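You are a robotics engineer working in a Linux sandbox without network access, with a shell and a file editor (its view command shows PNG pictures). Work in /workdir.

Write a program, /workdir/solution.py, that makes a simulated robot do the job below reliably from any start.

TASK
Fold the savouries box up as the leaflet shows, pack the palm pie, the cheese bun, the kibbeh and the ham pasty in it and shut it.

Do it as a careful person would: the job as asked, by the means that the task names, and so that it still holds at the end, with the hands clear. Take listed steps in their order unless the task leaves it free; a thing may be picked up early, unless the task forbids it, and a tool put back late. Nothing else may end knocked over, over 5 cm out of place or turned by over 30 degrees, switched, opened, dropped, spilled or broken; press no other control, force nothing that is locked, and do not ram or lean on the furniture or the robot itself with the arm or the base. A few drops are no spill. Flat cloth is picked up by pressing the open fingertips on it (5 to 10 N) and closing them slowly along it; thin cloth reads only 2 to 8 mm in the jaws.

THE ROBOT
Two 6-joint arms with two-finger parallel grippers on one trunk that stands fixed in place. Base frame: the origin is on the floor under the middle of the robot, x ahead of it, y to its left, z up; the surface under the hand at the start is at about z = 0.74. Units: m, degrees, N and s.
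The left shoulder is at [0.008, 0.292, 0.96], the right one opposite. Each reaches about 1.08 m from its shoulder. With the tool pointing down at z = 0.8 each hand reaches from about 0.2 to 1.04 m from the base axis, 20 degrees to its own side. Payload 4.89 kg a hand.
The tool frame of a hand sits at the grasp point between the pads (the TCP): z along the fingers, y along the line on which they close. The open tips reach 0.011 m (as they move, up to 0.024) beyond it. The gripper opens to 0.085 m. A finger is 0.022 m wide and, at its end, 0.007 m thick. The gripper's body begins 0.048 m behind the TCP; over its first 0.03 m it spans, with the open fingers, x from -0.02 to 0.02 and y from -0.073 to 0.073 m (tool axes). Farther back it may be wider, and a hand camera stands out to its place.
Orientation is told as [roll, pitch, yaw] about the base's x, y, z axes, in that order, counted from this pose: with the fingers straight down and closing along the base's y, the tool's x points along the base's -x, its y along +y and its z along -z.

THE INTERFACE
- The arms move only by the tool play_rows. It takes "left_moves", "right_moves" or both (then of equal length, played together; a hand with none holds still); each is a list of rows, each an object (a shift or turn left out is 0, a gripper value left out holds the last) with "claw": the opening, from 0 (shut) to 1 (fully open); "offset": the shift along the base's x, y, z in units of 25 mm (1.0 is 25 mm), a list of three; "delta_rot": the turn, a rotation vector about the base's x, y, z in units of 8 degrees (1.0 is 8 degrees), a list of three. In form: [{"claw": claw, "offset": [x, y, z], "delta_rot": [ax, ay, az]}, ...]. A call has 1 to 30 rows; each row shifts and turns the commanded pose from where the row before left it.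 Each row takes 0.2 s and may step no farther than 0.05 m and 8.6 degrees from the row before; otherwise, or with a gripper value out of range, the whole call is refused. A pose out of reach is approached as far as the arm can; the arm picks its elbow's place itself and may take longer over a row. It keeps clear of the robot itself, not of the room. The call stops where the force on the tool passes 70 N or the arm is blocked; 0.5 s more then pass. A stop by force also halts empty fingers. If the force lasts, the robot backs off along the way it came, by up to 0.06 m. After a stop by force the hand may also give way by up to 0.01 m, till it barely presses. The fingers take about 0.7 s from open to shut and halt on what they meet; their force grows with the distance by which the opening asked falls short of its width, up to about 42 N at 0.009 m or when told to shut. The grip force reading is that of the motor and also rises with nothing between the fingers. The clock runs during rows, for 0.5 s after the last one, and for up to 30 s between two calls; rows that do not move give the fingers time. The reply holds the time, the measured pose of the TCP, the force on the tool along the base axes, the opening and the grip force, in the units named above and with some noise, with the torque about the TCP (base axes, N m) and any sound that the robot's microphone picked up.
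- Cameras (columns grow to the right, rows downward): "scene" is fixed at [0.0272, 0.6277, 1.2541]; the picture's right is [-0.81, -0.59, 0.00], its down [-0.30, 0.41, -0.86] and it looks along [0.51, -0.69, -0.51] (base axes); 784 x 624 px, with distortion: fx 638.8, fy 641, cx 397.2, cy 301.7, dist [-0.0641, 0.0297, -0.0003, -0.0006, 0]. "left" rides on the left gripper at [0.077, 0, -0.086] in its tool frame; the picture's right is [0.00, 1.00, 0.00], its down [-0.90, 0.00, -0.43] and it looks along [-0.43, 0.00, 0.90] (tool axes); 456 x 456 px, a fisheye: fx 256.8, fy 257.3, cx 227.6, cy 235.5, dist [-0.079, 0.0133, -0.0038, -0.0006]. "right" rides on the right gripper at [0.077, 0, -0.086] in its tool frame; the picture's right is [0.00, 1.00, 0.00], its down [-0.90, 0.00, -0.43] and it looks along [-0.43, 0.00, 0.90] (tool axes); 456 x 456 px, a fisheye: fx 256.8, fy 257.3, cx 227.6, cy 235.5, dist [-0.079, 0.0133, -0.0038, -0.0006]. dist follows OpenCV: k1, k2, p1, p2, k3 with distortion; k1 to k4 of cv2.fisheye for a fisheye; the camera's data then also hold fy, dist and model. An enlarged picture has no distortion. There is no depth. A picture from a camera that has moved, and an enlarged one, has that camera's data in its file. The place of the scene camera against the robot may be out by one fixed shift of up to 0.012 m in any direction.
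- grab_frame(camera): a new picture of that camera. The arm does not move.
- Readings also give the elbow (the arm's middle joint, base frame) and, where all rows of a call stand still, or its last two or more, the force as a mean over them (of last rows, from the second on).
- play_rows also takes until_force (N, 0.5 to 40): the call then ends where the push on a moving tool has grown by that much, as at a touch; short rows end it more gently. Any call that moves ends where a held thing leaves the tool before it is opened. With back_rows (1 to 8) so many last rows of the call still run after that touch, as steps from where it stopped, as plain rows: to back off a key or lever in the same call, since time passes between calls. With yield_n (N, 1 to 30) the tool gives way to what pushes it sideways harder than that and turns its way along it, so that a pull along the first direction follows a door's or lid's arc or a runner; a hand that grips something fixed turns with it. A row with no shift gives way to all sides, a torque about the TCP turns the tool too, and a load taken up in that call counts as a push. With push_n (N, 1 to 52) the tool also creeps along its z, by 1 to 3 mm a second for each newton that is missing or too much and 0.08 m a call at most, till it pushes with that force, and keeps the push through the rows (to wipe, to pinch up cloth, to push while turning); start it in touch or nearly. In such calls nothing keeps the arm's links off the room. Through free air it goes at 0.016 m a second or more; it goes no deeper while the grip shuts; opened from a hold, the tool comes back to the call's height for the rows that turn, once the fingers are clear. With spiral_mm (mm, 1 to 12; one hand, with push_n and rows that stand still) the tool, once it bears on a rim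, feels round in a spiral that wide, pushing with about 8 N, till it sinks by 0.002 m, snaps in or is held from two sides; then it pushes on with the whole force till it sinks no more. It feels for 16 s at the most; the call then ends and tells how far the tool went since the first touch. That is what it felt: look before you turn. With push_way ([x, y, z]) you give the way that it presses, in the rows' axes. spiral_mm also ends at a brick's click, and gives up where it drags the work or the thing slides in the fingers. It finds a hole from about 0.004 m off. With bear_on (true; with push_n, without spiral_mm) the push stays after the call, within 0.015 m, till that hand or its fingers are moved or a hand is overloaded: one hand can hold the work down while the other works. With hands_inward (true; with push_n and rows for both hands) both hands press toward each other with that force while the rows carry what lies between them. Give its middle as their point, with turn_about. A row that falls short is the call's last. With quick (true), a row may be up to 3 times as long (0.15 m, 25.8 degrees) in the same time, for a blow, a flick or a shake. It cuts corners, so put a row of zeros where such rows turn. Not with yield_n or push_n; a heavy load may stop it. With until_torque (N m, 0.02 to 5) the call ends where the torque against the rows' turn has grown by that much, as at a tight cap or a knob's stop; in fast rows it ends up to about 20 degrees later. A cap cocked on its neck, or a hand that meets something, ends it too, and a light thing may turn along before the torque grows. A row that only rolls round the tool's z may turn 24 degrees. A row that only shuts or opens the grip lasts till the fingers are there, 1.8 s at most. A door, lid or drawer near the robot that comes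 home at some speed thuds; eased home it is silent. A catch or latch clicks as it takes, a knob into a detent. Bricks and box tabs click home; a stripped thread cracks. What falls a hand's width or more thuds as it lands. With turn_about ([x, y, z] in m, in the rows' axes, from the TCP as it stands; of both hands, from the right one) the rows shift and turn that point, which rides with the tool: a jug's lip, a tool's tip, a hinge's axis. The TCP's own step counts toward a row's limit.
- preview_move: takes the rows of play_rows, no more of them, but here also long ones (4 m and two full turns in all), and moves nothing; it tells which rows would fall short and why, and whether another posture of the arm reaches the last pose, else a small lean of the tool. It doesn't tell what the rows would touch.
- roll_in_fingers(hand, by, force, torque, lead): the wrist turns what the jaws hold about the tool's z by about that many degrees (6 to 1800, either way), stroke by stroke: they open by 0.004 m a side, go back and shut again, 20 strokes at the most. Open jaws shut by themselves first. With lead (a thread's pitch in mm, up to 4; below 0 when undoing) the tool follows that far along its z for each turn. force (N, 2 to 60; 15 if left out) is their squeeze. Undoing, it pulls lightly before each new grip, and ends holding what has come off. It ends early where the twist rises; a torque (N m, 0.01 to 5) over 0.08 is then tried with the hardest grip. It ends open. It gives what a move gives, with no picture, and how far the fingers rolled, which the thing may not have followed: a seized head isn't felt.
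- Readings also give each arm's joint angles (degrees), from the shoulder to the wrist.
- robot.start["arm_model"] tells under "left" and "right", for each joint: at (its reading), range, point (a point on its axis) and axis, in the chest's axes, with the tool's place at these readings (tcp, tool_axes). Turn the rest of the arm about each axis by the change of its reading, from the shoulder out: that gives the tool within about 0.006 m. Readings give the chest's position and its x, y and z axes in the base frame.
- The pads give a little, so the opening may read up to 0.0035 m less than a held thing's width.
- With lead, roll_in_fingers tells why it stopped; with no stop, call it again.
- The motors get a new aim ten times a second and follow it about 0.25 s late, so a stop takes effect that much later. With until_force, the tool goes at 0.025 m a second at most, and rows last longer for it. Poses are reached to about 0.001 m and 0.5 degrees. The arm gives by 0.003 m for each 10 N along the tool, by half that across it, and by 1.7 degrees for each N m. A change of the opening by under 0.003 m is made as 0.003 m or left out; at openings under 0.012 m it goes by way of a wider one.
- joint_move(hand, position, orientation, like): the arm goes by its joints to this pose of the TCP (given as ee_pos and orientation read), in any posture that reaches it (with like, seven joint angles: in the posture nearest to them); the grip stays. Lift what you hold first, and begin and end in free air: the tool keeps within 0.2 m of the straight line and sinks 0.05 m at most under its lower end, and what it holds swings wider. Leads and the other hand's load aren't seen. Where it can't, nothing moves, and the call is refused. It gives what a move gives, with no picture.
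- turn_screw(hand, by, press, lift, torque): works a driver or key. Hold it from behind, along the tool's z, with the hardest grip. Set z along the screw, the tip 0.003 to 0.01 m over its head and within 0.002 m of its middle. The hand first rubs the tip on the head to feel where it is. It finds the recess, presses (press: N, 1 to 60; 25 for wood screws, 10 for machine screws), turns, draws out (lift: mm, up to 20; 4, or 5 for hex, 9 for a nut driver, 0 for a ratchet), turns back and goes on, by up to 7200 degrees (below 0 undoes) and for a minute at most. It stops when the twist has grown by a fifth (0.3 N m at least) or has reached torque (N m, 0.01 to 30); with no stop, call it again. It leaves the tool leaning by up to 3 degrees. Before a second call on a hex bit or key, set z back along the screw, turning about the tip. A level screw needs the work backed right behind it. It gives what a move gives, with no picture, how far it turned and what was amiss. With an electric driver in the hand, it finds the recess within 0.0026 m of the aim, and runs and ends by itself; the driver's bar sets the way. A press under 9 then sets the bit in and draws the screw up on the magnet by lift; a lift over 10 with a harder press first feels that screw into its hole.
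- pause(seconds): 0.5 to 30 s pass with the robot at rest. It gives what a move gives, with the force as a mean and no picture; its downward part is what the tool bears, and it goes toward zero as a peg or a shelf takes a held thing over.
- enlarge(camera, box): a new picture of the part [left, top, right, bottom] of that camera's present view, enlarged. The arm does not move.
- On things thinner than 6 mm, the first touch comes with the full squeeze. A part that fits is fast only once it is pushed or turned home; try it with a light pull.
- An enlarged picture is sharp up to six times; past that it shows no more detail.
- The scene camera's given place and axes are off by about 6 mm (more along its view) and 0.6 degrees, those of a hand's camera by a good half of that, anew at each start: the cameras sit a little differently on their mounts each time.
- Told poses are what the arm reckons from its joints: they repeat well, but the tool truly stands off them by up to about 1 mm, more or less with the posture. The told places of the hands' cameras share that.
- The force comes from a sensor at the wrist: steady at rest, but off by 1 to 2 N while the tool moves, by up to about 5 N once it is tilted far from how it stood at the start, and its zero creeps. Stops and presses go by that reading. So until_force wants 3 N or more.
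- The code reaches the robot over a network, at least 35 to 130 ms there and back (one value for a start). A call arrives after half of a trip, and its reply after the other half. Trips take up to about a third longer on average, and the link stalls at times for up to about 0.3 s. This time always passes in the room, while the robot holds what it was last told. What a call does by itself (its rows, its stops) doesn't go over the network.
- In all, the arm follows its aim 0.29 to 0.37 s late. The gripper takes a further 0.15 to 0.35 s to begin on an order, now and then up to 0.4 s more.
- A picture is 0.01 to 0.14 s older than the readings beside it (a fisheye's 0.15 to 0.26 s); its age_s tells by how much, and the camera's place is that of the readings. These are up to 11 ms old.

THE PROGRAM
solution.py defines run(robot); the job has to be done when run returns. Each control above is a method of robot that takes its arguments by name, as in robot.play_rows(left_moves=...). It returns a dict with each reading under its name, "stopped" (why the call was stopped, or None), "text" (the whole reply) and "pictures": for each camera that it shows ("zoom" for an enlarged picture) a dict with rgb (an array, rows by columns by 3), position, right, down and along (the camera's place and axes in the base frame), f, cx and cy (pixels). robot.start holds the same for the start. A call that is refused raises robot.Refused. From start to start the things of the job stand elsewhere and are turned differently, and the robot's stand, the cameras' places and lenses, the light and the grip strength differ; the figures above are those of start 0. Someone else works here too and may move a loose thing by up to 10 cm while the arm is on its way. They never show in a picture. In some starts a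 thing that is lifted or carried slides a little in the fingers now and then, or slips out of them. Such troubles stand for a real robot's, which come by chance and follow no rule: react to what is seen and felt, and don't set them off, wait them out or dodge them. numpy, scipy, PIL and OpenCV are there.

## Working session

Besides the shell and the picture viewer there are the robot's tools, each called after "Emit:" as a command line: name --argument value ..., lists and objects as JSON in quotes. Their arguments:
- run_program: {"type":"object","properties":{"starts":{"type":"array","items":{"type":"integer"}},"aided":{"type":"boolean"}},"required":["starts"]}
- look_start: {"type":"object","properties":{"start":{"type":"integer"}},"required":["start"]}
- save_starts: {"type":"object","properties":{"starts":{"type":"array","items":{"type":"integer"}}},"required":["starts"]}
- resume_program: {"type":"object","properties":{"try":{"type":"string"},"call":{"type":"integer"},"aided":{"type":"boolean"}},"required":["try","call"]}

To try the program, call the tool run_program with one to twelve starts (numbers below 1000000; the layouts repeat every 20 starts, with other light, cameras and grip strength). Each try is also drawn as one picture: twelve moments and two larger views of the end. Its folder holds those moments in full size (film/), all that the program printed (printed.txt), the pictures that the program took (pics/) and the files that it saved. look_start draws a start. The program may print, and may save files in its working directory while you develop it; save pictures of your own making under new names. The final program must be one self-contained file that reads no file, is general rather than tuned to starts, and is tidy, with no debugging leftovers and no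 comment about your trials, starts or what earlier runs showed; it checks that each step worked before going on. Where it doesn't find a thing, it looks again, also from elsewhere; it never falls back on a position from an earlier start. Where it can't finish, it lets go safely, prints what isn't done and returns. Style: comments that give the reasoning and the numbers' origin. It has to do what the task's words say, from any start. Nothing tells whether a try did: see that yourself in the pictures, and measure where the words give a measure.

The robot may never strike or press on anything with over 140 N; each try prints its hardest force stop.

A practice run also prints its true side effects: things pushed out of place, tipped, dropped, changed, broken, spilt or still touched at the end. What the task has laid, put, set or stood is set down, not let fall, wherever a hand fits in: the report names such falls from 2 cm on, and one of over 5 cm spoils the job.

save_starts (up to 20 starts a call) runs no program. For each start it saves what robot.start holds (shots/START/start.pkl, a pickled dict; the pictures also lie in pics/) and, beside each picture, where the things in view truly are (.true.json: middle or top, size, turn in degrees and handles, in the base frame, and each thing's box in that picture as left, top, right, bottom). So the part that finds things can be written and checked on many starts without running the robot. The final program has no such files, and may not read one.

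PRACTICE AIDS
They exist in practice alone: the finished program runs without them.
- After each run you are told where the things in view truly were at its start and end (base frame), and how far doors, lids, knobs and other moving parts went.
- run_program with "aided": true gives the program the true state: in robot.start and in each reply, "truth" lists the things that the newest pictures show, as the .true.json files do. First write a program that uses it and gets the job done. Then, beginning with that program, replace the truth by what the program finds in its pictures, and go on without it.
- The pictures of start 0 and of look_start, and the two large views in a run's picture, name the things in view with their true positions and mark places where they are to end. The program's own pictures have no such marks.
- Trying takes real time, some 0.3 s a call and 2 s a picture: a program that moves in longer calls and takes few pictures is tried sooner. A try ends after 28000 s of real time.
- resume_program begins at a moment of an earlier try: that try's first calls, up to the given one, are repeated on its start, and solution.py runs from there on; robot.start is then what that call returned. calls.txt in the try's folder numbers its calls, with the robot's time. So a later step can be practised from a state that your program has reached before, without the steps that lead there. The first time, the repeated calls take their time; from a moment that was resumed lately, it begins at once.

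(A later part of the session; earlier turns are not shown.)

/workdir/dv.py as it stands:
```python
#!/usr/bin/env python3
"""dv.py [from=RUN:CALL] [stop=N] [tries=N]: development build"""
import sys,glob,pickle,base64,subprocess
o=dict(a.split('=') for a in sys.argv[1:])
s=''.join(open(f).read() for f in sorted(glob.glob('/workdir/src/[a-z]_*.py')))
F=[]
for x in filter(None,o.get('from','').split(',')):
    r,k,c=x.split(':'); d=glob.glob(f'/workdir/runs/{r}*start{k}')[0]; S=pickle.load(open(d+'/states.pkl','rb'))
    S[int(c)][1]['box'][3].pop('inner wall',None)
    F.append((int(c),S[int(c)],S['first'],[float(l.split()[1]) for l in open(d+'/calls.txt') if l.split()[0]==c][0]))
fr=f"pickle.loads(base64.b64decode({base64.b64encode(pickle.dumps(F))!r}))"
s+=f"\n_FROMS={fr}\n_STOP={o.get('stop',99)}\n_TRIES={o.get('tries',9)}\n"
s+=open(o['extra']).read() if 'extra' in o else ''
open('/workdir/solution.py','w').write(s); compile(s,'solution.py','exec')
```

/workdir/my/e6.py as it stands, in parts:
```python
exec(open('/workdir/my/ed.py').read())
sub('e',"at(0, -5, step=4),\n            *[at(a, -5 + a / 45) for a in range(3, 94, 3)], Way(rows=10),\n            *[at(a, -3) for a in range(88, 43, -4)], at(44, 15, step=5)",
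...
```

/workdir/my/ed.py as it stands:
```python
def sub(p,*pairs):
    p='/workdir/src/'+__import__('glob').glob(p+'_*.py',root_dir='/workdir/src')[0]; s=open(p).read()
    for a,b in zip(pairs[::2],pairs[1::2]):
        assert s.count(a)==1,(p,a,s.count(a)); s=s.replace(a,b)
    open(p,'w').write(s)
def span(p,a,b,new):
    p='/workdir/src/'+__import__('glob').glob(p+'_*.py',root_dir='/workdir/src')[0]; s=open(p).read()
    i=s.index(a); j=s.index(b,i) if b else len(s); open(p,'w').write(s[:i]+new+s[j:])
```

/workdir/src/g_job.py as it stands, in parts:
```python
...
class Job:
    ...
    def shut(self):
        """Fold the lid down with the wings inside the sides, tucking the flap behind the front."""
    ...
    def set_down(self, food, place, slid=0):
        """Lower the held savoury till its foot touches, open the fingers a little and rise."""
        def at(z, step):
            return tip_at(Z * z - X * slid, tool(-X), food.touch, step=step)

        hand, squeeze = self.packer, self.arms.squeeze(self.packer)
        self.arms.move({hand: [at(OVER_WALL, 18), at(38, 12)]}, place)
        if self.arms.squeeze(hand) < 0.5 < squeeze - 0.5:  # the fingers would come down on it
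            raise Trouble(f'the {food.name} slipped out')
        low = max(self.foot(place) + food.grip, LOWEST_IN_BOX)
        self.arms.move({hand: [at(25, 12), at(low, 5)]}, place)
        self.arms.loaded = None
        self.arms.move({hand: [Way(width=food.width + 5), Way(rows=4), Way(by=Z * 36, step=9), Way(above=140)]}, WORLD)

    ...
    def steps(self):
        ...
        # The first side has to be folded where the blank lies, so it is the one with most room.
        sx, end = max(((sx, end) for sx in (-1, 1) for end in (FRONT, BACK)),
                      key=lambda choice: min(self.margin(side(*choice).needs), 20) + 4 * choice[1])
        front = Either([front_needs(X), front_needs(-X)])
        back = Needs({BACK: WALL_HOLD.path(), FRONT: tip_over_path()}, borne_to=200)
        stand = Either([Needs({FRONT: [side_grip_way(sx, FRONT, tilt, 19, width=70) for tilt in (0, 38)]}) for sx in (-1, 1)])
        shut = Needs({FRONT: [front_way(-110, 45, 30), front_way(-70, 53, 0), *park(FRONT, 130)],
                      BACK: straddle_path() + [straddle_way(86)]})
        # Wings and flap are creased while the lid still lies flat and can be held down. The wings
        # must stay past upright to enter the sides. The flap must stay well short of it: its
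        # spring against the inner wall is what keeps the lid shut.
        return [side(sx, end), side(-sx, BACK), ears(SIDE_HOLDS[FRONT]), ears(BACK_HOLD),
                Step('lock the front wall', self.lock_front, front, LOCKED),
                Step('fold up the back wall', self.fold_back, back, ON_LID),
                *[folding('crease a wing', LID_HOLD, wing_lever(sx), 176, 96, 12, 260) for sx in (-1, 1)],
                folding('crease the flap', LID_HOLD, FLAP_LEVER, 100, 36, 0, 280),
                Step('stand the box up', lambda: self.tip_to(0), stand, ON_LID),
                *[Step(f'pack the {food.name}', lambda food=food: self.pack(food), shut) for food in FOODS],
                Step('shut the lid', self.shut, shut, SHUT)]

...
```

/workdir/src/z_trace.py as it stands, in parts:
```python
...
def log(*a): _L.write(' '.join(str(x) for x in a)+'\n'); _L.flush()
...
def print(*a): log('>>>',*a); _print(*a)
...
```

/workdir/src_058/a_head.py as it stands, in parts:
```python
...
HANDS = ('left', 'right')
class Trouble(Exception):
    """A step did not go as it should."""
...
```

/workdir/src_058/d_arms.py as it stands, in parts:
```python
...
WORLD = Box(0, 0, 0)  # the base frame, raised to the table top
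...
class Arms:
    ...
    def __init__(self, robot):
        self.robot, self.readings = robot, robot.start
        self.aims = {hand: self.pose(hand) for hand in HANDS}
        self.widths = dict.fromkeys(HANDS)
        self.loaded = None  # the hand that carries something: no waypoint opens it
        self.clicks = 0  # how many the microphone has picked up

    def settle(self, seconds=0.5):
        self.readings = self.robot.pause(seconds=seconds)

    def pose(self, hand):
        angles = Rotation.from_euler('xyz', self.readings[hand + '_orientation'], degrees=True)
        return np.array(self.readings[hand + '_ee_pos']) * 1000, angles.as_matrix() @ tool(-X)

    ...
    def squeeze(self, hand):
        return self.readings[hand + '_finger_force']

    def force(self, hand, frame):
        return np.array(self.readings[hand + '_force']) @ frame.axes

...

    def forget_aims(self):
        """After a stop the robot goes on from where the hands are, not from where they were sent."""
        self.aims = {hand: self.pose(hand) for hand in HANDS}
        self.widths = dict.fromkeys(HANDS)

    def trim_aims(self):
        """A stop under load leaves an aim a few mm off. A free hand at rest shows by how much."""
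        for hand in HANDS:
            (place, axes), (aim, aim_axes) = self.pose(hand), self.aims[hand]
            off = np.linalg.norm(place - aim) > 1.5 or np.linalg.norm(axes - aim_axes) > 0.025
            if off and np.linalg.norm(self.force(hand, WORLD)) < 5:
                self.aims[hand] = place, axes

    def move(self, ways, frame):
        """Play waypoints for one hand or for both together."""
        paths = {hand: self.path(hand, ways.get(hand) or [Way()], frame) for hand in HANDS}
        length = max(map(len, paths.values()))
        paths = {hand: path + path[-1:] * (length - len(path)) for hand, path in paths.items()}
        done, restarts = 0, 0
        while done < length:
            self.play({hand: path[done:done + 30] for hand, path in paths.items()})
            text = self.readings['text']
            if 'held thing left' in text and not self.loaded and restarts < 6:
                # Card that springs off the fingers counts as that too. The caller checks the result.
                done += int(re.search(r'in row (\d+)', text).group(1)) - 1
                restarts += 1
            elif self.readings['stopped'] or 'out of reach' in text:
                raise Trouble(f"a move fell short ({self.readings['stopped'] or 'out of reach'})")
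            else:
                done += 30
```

```bash
cd /workdir && ./dv.py && wc solution.py && cat src/z_trace.py | head -170
```

```text
 1948 12285 99036 solution.py


# ---- development only
import pickle, base64, sys, time, traceback
from scipy.spatial import cKDTree
np.set_printoptions(precision=1,suppress=True,linewidth=200)
_L=open('log.txt','w')
def log(*a): _L.write(' '.join(str(x) for x in a)+'\n'); _L.flush()
_print=print
def print(*a): log('>>>',*a); _print(*a)
_N={'base':'base','front wall':'front wall','wall top':'wall top','inner wall':'inner wall','back wall':'back wall','lid':'lid','flap':'lid flap'}
for _sx,_n in ((-1,'left'),(1,'right')):
    _N['side',_sx]=_n+' side'; _N['wing',_sx]=_n+' lid wing'; _N['ear',_sx,-1]=_n+' front ear'; _N['ear',_sx,1]=_n+' back ear'
_ab=lambda n:''.join(w[0] for w in n.split()).upper() if ' ' in n else n
_f=lambda v,n=1:'('+' '.join(f'{x:.{n}f}' for x in v)+')'
def _cloud(w):
    t=tip_depth(w); h=w/2; P=[]
    def box(x0,x1,y0,y1,z0,z1):
        g=np.meshgrid(*[np.linspace(a,b,2+int((b-a)/12)) for a,b in ((x0,x1),(y0,y1),(z0,z1))]); P.append(np.stack([a.ravel() for a in g],1))
    for b in [(-55,-30,-15,15,-128,-85),(66,100,-15,15,-122,-86),(38,66,-8,8,-132,-108),(-20,20,-42,42,-100,-52)]: box(*b)
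    for s in (1,-1):
        n=len(P); box(-11,11,h,h+7,t-38,t); box(-8,8,h+7,h+14,t-42,t-6); box(-14,14,h,h+32,t-58,t-44)
        e=63+w*0.15
        for f in np.linspace(0,1,6): P.append(np.array([[x,(h+32)*(1-f)+e*f,(t-52)*(1-f)+(-72-w*0.3)*f] for x in (-12,12)]))
        for q in P[n:]: q[:,1]*=s
    a,z=np.meshgrid(np.arange(0,6.28,0.4),np.arange(-290,-99,20)); P.append(np.stack([39*np.cos(a).ravel(),39*np.sin(a).ravel(),z.ravel()],1))
    return np.vstack(P)
class _Spy:
    def __init__(s,robot): s._r=robot; s.T={}; s.fresh=set(); s.calls=_FROM[0] if _FROM else 0; s.shown={}; s.Refused=robot.Refused; s.start=robot.start; s.clock=0; s.note(robot.start)
    def note(s,r):
        s.fresh=set(); s.clock=r.get('clock',s.clock)
        for t in r.get('truth') or []:
            n=t['name'].replace('savouries box ',''); s.T[n]=t; s.fresh.add(n)
    def __getattr__(s,n):
        f=getattr(s._r,n)
        def call(**k):
            s.calls+=1; r=f(**k); s.note(r)
            if n in('play_rows','pause'):
                for l in r['text'].split('\n'):
                    if not l.startswith(('clock','left_','right_','chest','left joints allow','right joints allow','stops so far')) and 'changed by as much' not in l and l.strip() and n!='pause' or 'heard' in l: log('   !',s.calls,l[:170])
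            return r
        return call
    def truebox(s):
        PIV={'right side':(81.6,0),'left side':(-81.6,0),'front wall':(0,-81.6),'back wall':(0,81.6)}
        FLAT={'lid':(0,134.8),'lid flap':(0,288),'right lid wing':(77,211.6),'left lid wing':(-77,211.6),'inner wall':(0,-141.5)}
        if 'savouries box' not in s.T: return None
        b=s.T['savouries box']; tilt=b['tilt']
        if 'front wall' in s.fresh: tilt=np.degrees(np.arcsin(np.clip((s.T['front wall']['pivot'][2]-.7415)/.1632,0,1)))
        if tilt<1.5: tilt=0
        c,_=cs(tilt); A=[]; P=[]
        if 'savouries box' in s.fresh or not s.fresh&set(PIV): A=[(0,81.6-81.6*c)]; P=[b['centre'][:2]]
        for n,q in PIV.items():
            q=(q[0],81.6+(q[1]-81.6)*c)
            if n in s.fresh: A.append(q); P.append(s.T[n]['pivot'][:2])
        for n,q in FLAT.items():
            if n in s.fresh and s.T[n]['pivot'][2]<0.7425: A.append(q); P.append(s.T[n]['pivot'][:2])
        A=np.array(A,float)@[1,1j]; P=np.array(P)@[1000,1000j]
        r=np.vdot(A-A.mean(),P-P.mean())+3000*np.exp(1j*np.radians(b['yaw'])); r/=abs(r); c=P.mean()-r*A.mean()
        return Box(c.real,c.imag,np.degrees(np.angle(r)),{k:(s.T[n]['now']+s.T['inner wall']['now'])/2 if k=='wall top' and 'inner wall' in s.T else s.T[n]['now'] for k,n in _N.items() if n in s.T and k!='inner wall'}|{'base':tilt})
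    def angles(s):
        return ' '.join(f"{_ab(n)}={t['now']:.0f}" for n,t in sorted(s.T.items()) if 'now' in t and n in s.fresh and abs(t['now']-s.shown.get(n,0))>1.9 and not s.shown.update({n:t['now']}))
_J=[]
def _where():
    out=[]; f=sys._getframe(2)
    while f and f.f_code.co_name not in('work','_work','run'):
        if f.f_code.co_name not in('move','_move','<lambda>','_see','do','_do'): out.append(f'{f.f_code.co_name}:{f.f_lineno}' if not out else f.f_code.co_name)
        f=f.f_back
    return '<'.join(out[:2])
_amove=Arms.move
def _move(s,ways,frame,**k):
    job=_J[0]; spy=s.robot; tag=_where()
    P={h:s.path(h,ways.get(h) or [Way()],frame) for h in HANDS}; n=max(map(len,P.values())); worst=(99,0)
    for i in range(0,n,2):
        Q=[P[h][min(i,len(P[h])-1)] for h in HANDS]
        if np.linalg.norm(Q[0][0]-Q[1][0])<300:
            C=[_cloud(s.opening(h) if q[2] is None else q[2])@q[1].T+q[0] for h,q in zip(HANDS,Q)]
            worst=min(worst,(cKDTree(C[0]).query(C[1],distance_upper_bound=30)[0].min(),i))
    try: return _amove(s,ways,frame,**k)
    finally:
        b=job.box or WORLD; t=spy.truebox(); o=''
        for h in HANDS:
            F=s.force(h,b)
            if h in ways or np.linalg.norm(F)>6: o+=f" {h[0].upper()}"+_f(s.tip(h,b),0)+(f"F"+_f(F,0) if np.linalg.norm(F)>3 else '')+f"w{s.opening(h):.0f}"+(f"g{s.squeeze(h):.1f}" if s.squeeze(h)>0.4 else '')
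        if t and job.box:
            d=b.to_box(t.origin)
            if max(abs(d[0]),abs(d[1]),abs(wrap(t.yaw-b.yaw))*2)>2: o+=' |box'+_f([d[0],d[1],wrap(t.yaw-b.yaw)])
            if t.bend['base']: o+=f" tilt {t.bend['base']:.0f}"
        log(f"#{spy.calls} {spy.clock:.0f}s {tag}{o}",spy.angles(),f'HANDS {worst[0]:.0f}@{worst[1]}/{n}' if worst[0]<14 else '')
Arms.move=_move
_fit=fit_box; _F=[]
def fit_box(box,views,*a,**k):
    fit=_fit(box,views,*a,**k); _F.append((fit,share_on_bare(fit.box,views[1:]))); return fit
_jsee=Job.see; _SEEN=[]
def _see(s,*a,**k):
    del _F[:]; t0=time.process_time(); before=s.box; ok=False
    try: r=_jsee(s,*a,**k); ok=True; return r
    finally:
        t=s.robot.truebox(); o=''
        if t:
            d=t.to_box(s.box.origin); o='err'+_f([d[0],d[1],wrap(s.box.yaw-t.yaw)])+' '+' '.join(f"{_ab(_N[n])}={s.bend(n):.0f}/{v:.0f}" for n,v in t.bend.items() if abs(s.bend(n)-v)>3.5 and n not in s.firm)
        else: o=_f([s.box.x,s.box.y,s.box.yaw])+' '+' '.join(f"{_ab(_N[n])}={v:.0f}" for n,v in s.box.bend.items() if abs(before.bend.get(n,0)-v)>3)
        log(f"  see#{s.robot.calls}",'' if ok else 'FAILED',' '.join(f"[e{f.edges} d{max(f.doubt['x'],f.doubt['y']):.1f} b{b:.3f}]" for f,b in _F[1::2]),o,f'{time.process_time()-t0:.1f}s',s.robot.angles())
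        _SEEN.append(dict(call=s.robot.calls,before=_plain(before),args=a,after=_plain(s.box),true=_plain(t),firm=set(s.firm),mounts=s.mounts,room=_room(s.room)))
        pickle.dump(_SEEN,open('seen.pkl','wb'))
Job.see=_see
_settle=Arms.settle
def _st(s,seconds=0.5):
    _settle(s,seconds); n=sys._getframe(1).f_code.co_name
    if n in('close_gently','lower_round'): h=_J[0].packer; log(f'      {n} asked {s.widths[h] or 0:.1f} -> {s.opening(h):.1f} g{s.squeeze(h):.1f} Fz{s.force(h,WORLD)[2]:.1f} z{s.tip(h,WORLD)[2]:.1f}')
Arms.settle=_st
_trim=Arms.trim_aims
def _tr(s):
    b=dict(s.aims); _trim(s)
    for h in HANDS:
        if b[h] is not s.aims[h]: log('      trim',h,s.aims[h][0]-b[h][0],f'{np.linalg.norm(s.aims[h][1]-b[h][1])*40.5:.1f}deg')
Arms.trim_aims=_tr
_ff=find_food
def find_food(view,food,foot,*a,**k):
    p=_ff(view,food,foot,*a,**k); spy=_J[0].robot; t=spy.T.get(food.name); o=''
    if p and t: o='err'+_f([*(p.origin[:2]-np.array(t['centre'][:2])*1000),0 if food.round else wrap(2*(p.yaw-t['yaw']))/2])
    if t: o+=' true in box'+_f(_J[0].box.to_box(np.array(t['centre'])*1000),0)+f" tilt {t['tilt']}"
    log(f"  food#{spy.calls}",food.name,f'foot {foot}',_f([p.x,p.y,p.yaw],0) if p else None,o); return p
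_plain=lambda b:b and (b.x,b.y,b.yaw,dict(b.bend))
_room=lambda r:(r.edges,_plain(r.tray),_plain(r.leaflet))
def _state(j): return dict(box=_plain(j.box),hands=j.hands,firm=set(j.firm),holding=j.holding and _HOLDS.index(j.holding),mounts=j.mounts,room=_room(j.room),aims=dict(j.arms.aims),widths=dict(j.arms.widths))
def _restore(j,d):
    j.box=Box(*d['box']); j.hands=d['hands']; j.firm=set(d['firm']); j.holding=None if d['holding'] is None else _HOLDS[d['holding']]; j.mounts=d['mounts']
    j.room.edges=d['room'][0]; j.room.tray=Box(*d['room'][1]); j.room.leaflet=Box(*d['room'][2]); j.arms.aims=dict(d['aims']); j.arms.widths=dict(d['widths'])
_STATES={}; _HOLDS=[*SIDE_HOLDS.values(),BACK_HOLD,LID_HOLD,WALL_HOLD]
_jinit=Job.__init__
def _init(s,robot): _jinit(s,robot); _J[:]=[s]
Job.__init__=_init
_jsurvey=Job.survey
def _survey(s):
    if _FROM: _restore(s,_FROM[2])
    else: _jsurvey(s)
    _STATES['first']=_state(s); t=s.robot.truebox()
    log('survey',_f([s.box.x,s.box.y,s.box.yaw]),s.hands,'err'+_f([*t.to_box(s.box.origin)[:2],wrap(s.box.yaw-t.yaw)]) if t else '')
Job.survey=_survey
_jwork=Job.work
def _work(s,steps):
    total=len(steps)
    for i,st in enumerate(steps):
        def _do(i=i,do=st.do,name=st.name):
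            if i==_STOP: log('STOP'); raise SystemExit

            do(); _STATES[s.robot.calls]=(i+1,_state(s)); pickle.dump(_STATES,open('states.pkl','wb'))
            log(f'== DONE {i} {name} at call {s.robot.calls}, {s.robot.clock:.0f}s')
        st.do=_do
    if _FROM: _restore(s,_FROM[1][1]); del steps[:_FROM[1][0]]
    _jwork(s,steps)
Job.work=_work
_jback=Job.back_off
def _back(s):
    _jback(s)
    if s.attempt>=_TRIES: log('GIVE UP'); raise SystemExit
Job.back_off=_back
_bp=best_place
def best_place(room,box,needs):
    t0=time.process_time(); g=_bp(room,box,needs); m=[round(n.margin(room,g,vec(g.x,g.y,g.yaw)[None])[0]) for n in needs[:-4]]; log('  plan',_f([box.x,box.y,box.yaw],0),'->',_f([g.x,g.y,g.yaw],0),m,f'{time.process_time()-t0:.1f}s'); return g
_run=run
def run(robot):
    global _FROM
    c=robot.start['clock']; _FROM=min(_FROMS,key=lambda f:abs(f[3]-c)) if c>1 else None
    try: _run(_Spy(robot))
    except SystemExit: pass
    except Exception: log(traceback.format_exc()); raise
```

```bash
cd /workdir && grep -h -B1 "trim" runs/058_start40/log.txt | cut -c1-150 | head -70; grep -c trim runs/058_start*/log.txt
```

```text
#75 133s fold_ears:1373 L(-0 45 3)F(1 1 42)w0g30.1 R(0 -99 129)w50 RFE=88 
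      trim right [ 0.1  0.9 -1.2] 0.3deg
--
#110 236s seat_front:1435<lock_front L(-0 261 178)w84 R(1 -140 179)w84  
      trim left [-0.7  0.7 -1.2] 0.3deg
--
#166 338s raise_lid:1449 L(-1 292 202)w60 R(1 -0 5)F(-1 0 33)w0g26.9  
      trim left [-0.8 -1.4 -0.1] 0.3deg
--
#182 376s slide_to:1319<make_room R(-81 -10 119)w71  
      trim right [ 0.4 -0.2 -1.5] 0.4deg
--
#194 398s find:1526<pack R(-48 -292 139)w84  
      trim right [-1.1 -1.   0.3] 0.2deg
runs/058_start30/log.txt:7
runs/058_start36/log.txt:9
runs/058_start38/log.txt:7
runs/058_start40/log.txt:5
runs/058_start41/log.txt:8
runs/058_start42/log.txt:9
runs/058_start45/log.txt:8
runs/058_start51/log.txt:12
```

```bash
cd /workdir && python3 - <<'E'
import glob,re,numpy as np
for d in sorted(glob.glob('runs/058_start*')+glob.glob('runs/06*')):
    stop=False; out=[]
    for l in open(d+'/log.txt'):
        if l.startswith('   !') and ('stop' in l or 'reach' in l): stop=True; out.append('STOP')
        m=re.search(r'trim (\w+) \[(.*)\] (.*)deg',l)
        if m:
            v=np.array(m.group(2).split(),float); out.append(f"{m.group(1)[0]}{np.linalg.norm(v):.1f}/{m.group(3)}")
    print(d[5:],' '.join(out))
E
```

```text
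058_start30 l1.7/0.1 r1.9/0.2 r2.2/0.3 STOP STOP STOP l1.5/0.2 l2.0/0.2 STOP r1.6/0.1 r1.6/0.2
058_start36 r2.0/0.1 l1.7/0.1 STOP STOP r1.6/0.1 l1.9/0.2 l1.6/0.3 l1.9/0.6 STOP r1.7/0.3 STOP STOP r1.5/0.2 STOP r1.8/0.1
058_start38 l1.8/0.1 l2.0/0.3 r1.8/0.2 r2.4/0.2 STOP l1.8/0.1 l1.6/0.2 STOP STOP STOP STOP STOP STOP r1.6/0.2 STOP STOP
058_start40 r1.5/0.3 STOP l1.6/0.3 l1.6/0.3 r1.6/0.4 r1.5/0.2 STOP
058_start41 l1.5/0.3 r1.6/0.2 r2.0/0.4 r1.9/0.2 STOP l1.6/0.2 r1.7/0.2 r1.8/0.2 r1.7/0.1
058_start42 r2.1/0.1 l2.1/0.2 r1.6/0.2 r2.0/0.5 r1.6/0.5 r1.8/0.5 r2.3/0.4 r1.6/0.1 l1.5/0.4
058_start45 STOP l2.0/0.3 l1.8/0.4 r1.8/0.2 STOP l1.5/0.3 l1.6/0.2 r1.6/0.1 r1.6/0.1 r2.3/0.3
058_start51 r1.9/0.2 l1.5/0.2 l1.5/0.2 l1.6/0.3 r1.7/0.3 STOP STOP STOP r1.5/0.4 l1.8/0.2 r1.5/0.1 r1.7/0.2 r2.2/0.4 r2.0/0.2 l1.6/0.3
060_start36 
061_start36 l1.5/0.1 r1.6/0.2 r1.8/0.3 r1.7/0.4 l2.4/0.2
```

```bash
cd /workdir && cat > my/e5.py <<'E'
exec(open('my/ed.py').read())
sub('d',"""        self.widths = dict.fromkeys(HANDS)
        self.loaded = None""","""        self.widths = dict.fromkeys(HANDS)
        self.unsure = set()  # the hands whose aim was last taken from a reading under load
        self.loaded = None""")
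span('d','    def forget_aims(self):','    def move(self, ways, frame):','''    def forget_aims(self):
        """After a stop the robot goes on from where the hands are, not where they were sent."""
        self.aims = {hand: self.pose(hand) for hand in HANDS}
        self.widths = dict.fromkeys(HANDS)
        self.unsure = set(HANDS)

    def trim_aims(self):
        """A stop under load leaves an aim a few mm off. A free hand at rest shows by how much."""
        for hand in HANDS:
            off = np.linalg.norm(self.pose(hand)[0] - self.aims[hand][0])
            if (hand in self.unsure or off > 3) and np.linalg.norm(self.force(hand, WORLD)) < 5:
                self.aims[hand] = self.pose(hand)
                self.unsure.discard(hand)

''')
sub('g',"""        if self.arms.squeeze(hand) < 0.5 < squeeze - 0.5:  # the fingers would come down on it
            raise Trouble(f'the {food.name} slipped out')
""","""        if self.arms.squeeze(hand) < 0.5:  # one reading may be noise
            self.arms.settle()
        if self.arms.squeeze(hand) < 0.5 < squeeze - 0.5:  # the fingers would come down on it
            raise Trouble(f'the {food.name} slipped out')
""")
sub('g',"""        # Wings and flap are creased while the lid still lies flat and can be held down. The wings
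        # must stay past upright to enter the sides. The flap must stay well short of it: its
        # spring against the inner wall is what keeps the lid shut.
""","""        # The order is the leaflet's. Wings and flap are creased with the box tipped onto its lid,
        # which can then be held down. The wings must stay past upright to enter the sides. The
        # flap must stay well short of it: its spring against the inner wall keeps the lid shut.
""")
E
python3 my/e5.py && cat my/ed.py && grep -n "def trim_aims" -A12 src/d_arms.py && ./dv.py
```

```text
def sub(p,*pairs):
    p='/workdir/src/'+__import__('glob').glob(p+'_*.py',root_dir='/workdir/src')[0]; s=open(p).read()
    for a,b in zip(pairs[::2],pairs[1::2]):
        assert s.count(a)==1,(p,a,s.count(a)); s=s.replace(a,b)
    open(p,'w').write(s)
def span(p,a,b,new):
    p='/workdir/src/'+__import__('glob').glob(p+'_*.py',root_dir='/workdir/src')[0]; s=open(p).read()
    i=s.index(a); j=s.index(b,i) if b else len(s); open(p,'w').write(s[:i]+new+s[j:])
147:    def trim_aims(self):
148-        """A stop under load leaves an aim a few mm off. A free hand at rest shows by how much."""
149-        for hand in HANDS:
150-            off = np.linalg.norm(self.pose(hand)[0] - self.aims[hand][0])
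151-            if (hand in self.unsure or off > 3) and np.linalg.norm(self.force(hand, WORLD)) < 5:
152-                self.aims[hand] = self.pose(hand)
153-                self.unsure.discard(hand)
154-
155-    def move(self, ways, frame):
156-        """Play waypoints for one hand or for both together."""
157-        paths = {hand: self.path(hand, ways.get(hand) or [Way()], frame) for hand in HANDS}
158-        length = max(map(len, paths.values()))
159-        paths = {hand: path + path[-1:] * (length - len(path)) for hand, path in paths.items()}
```

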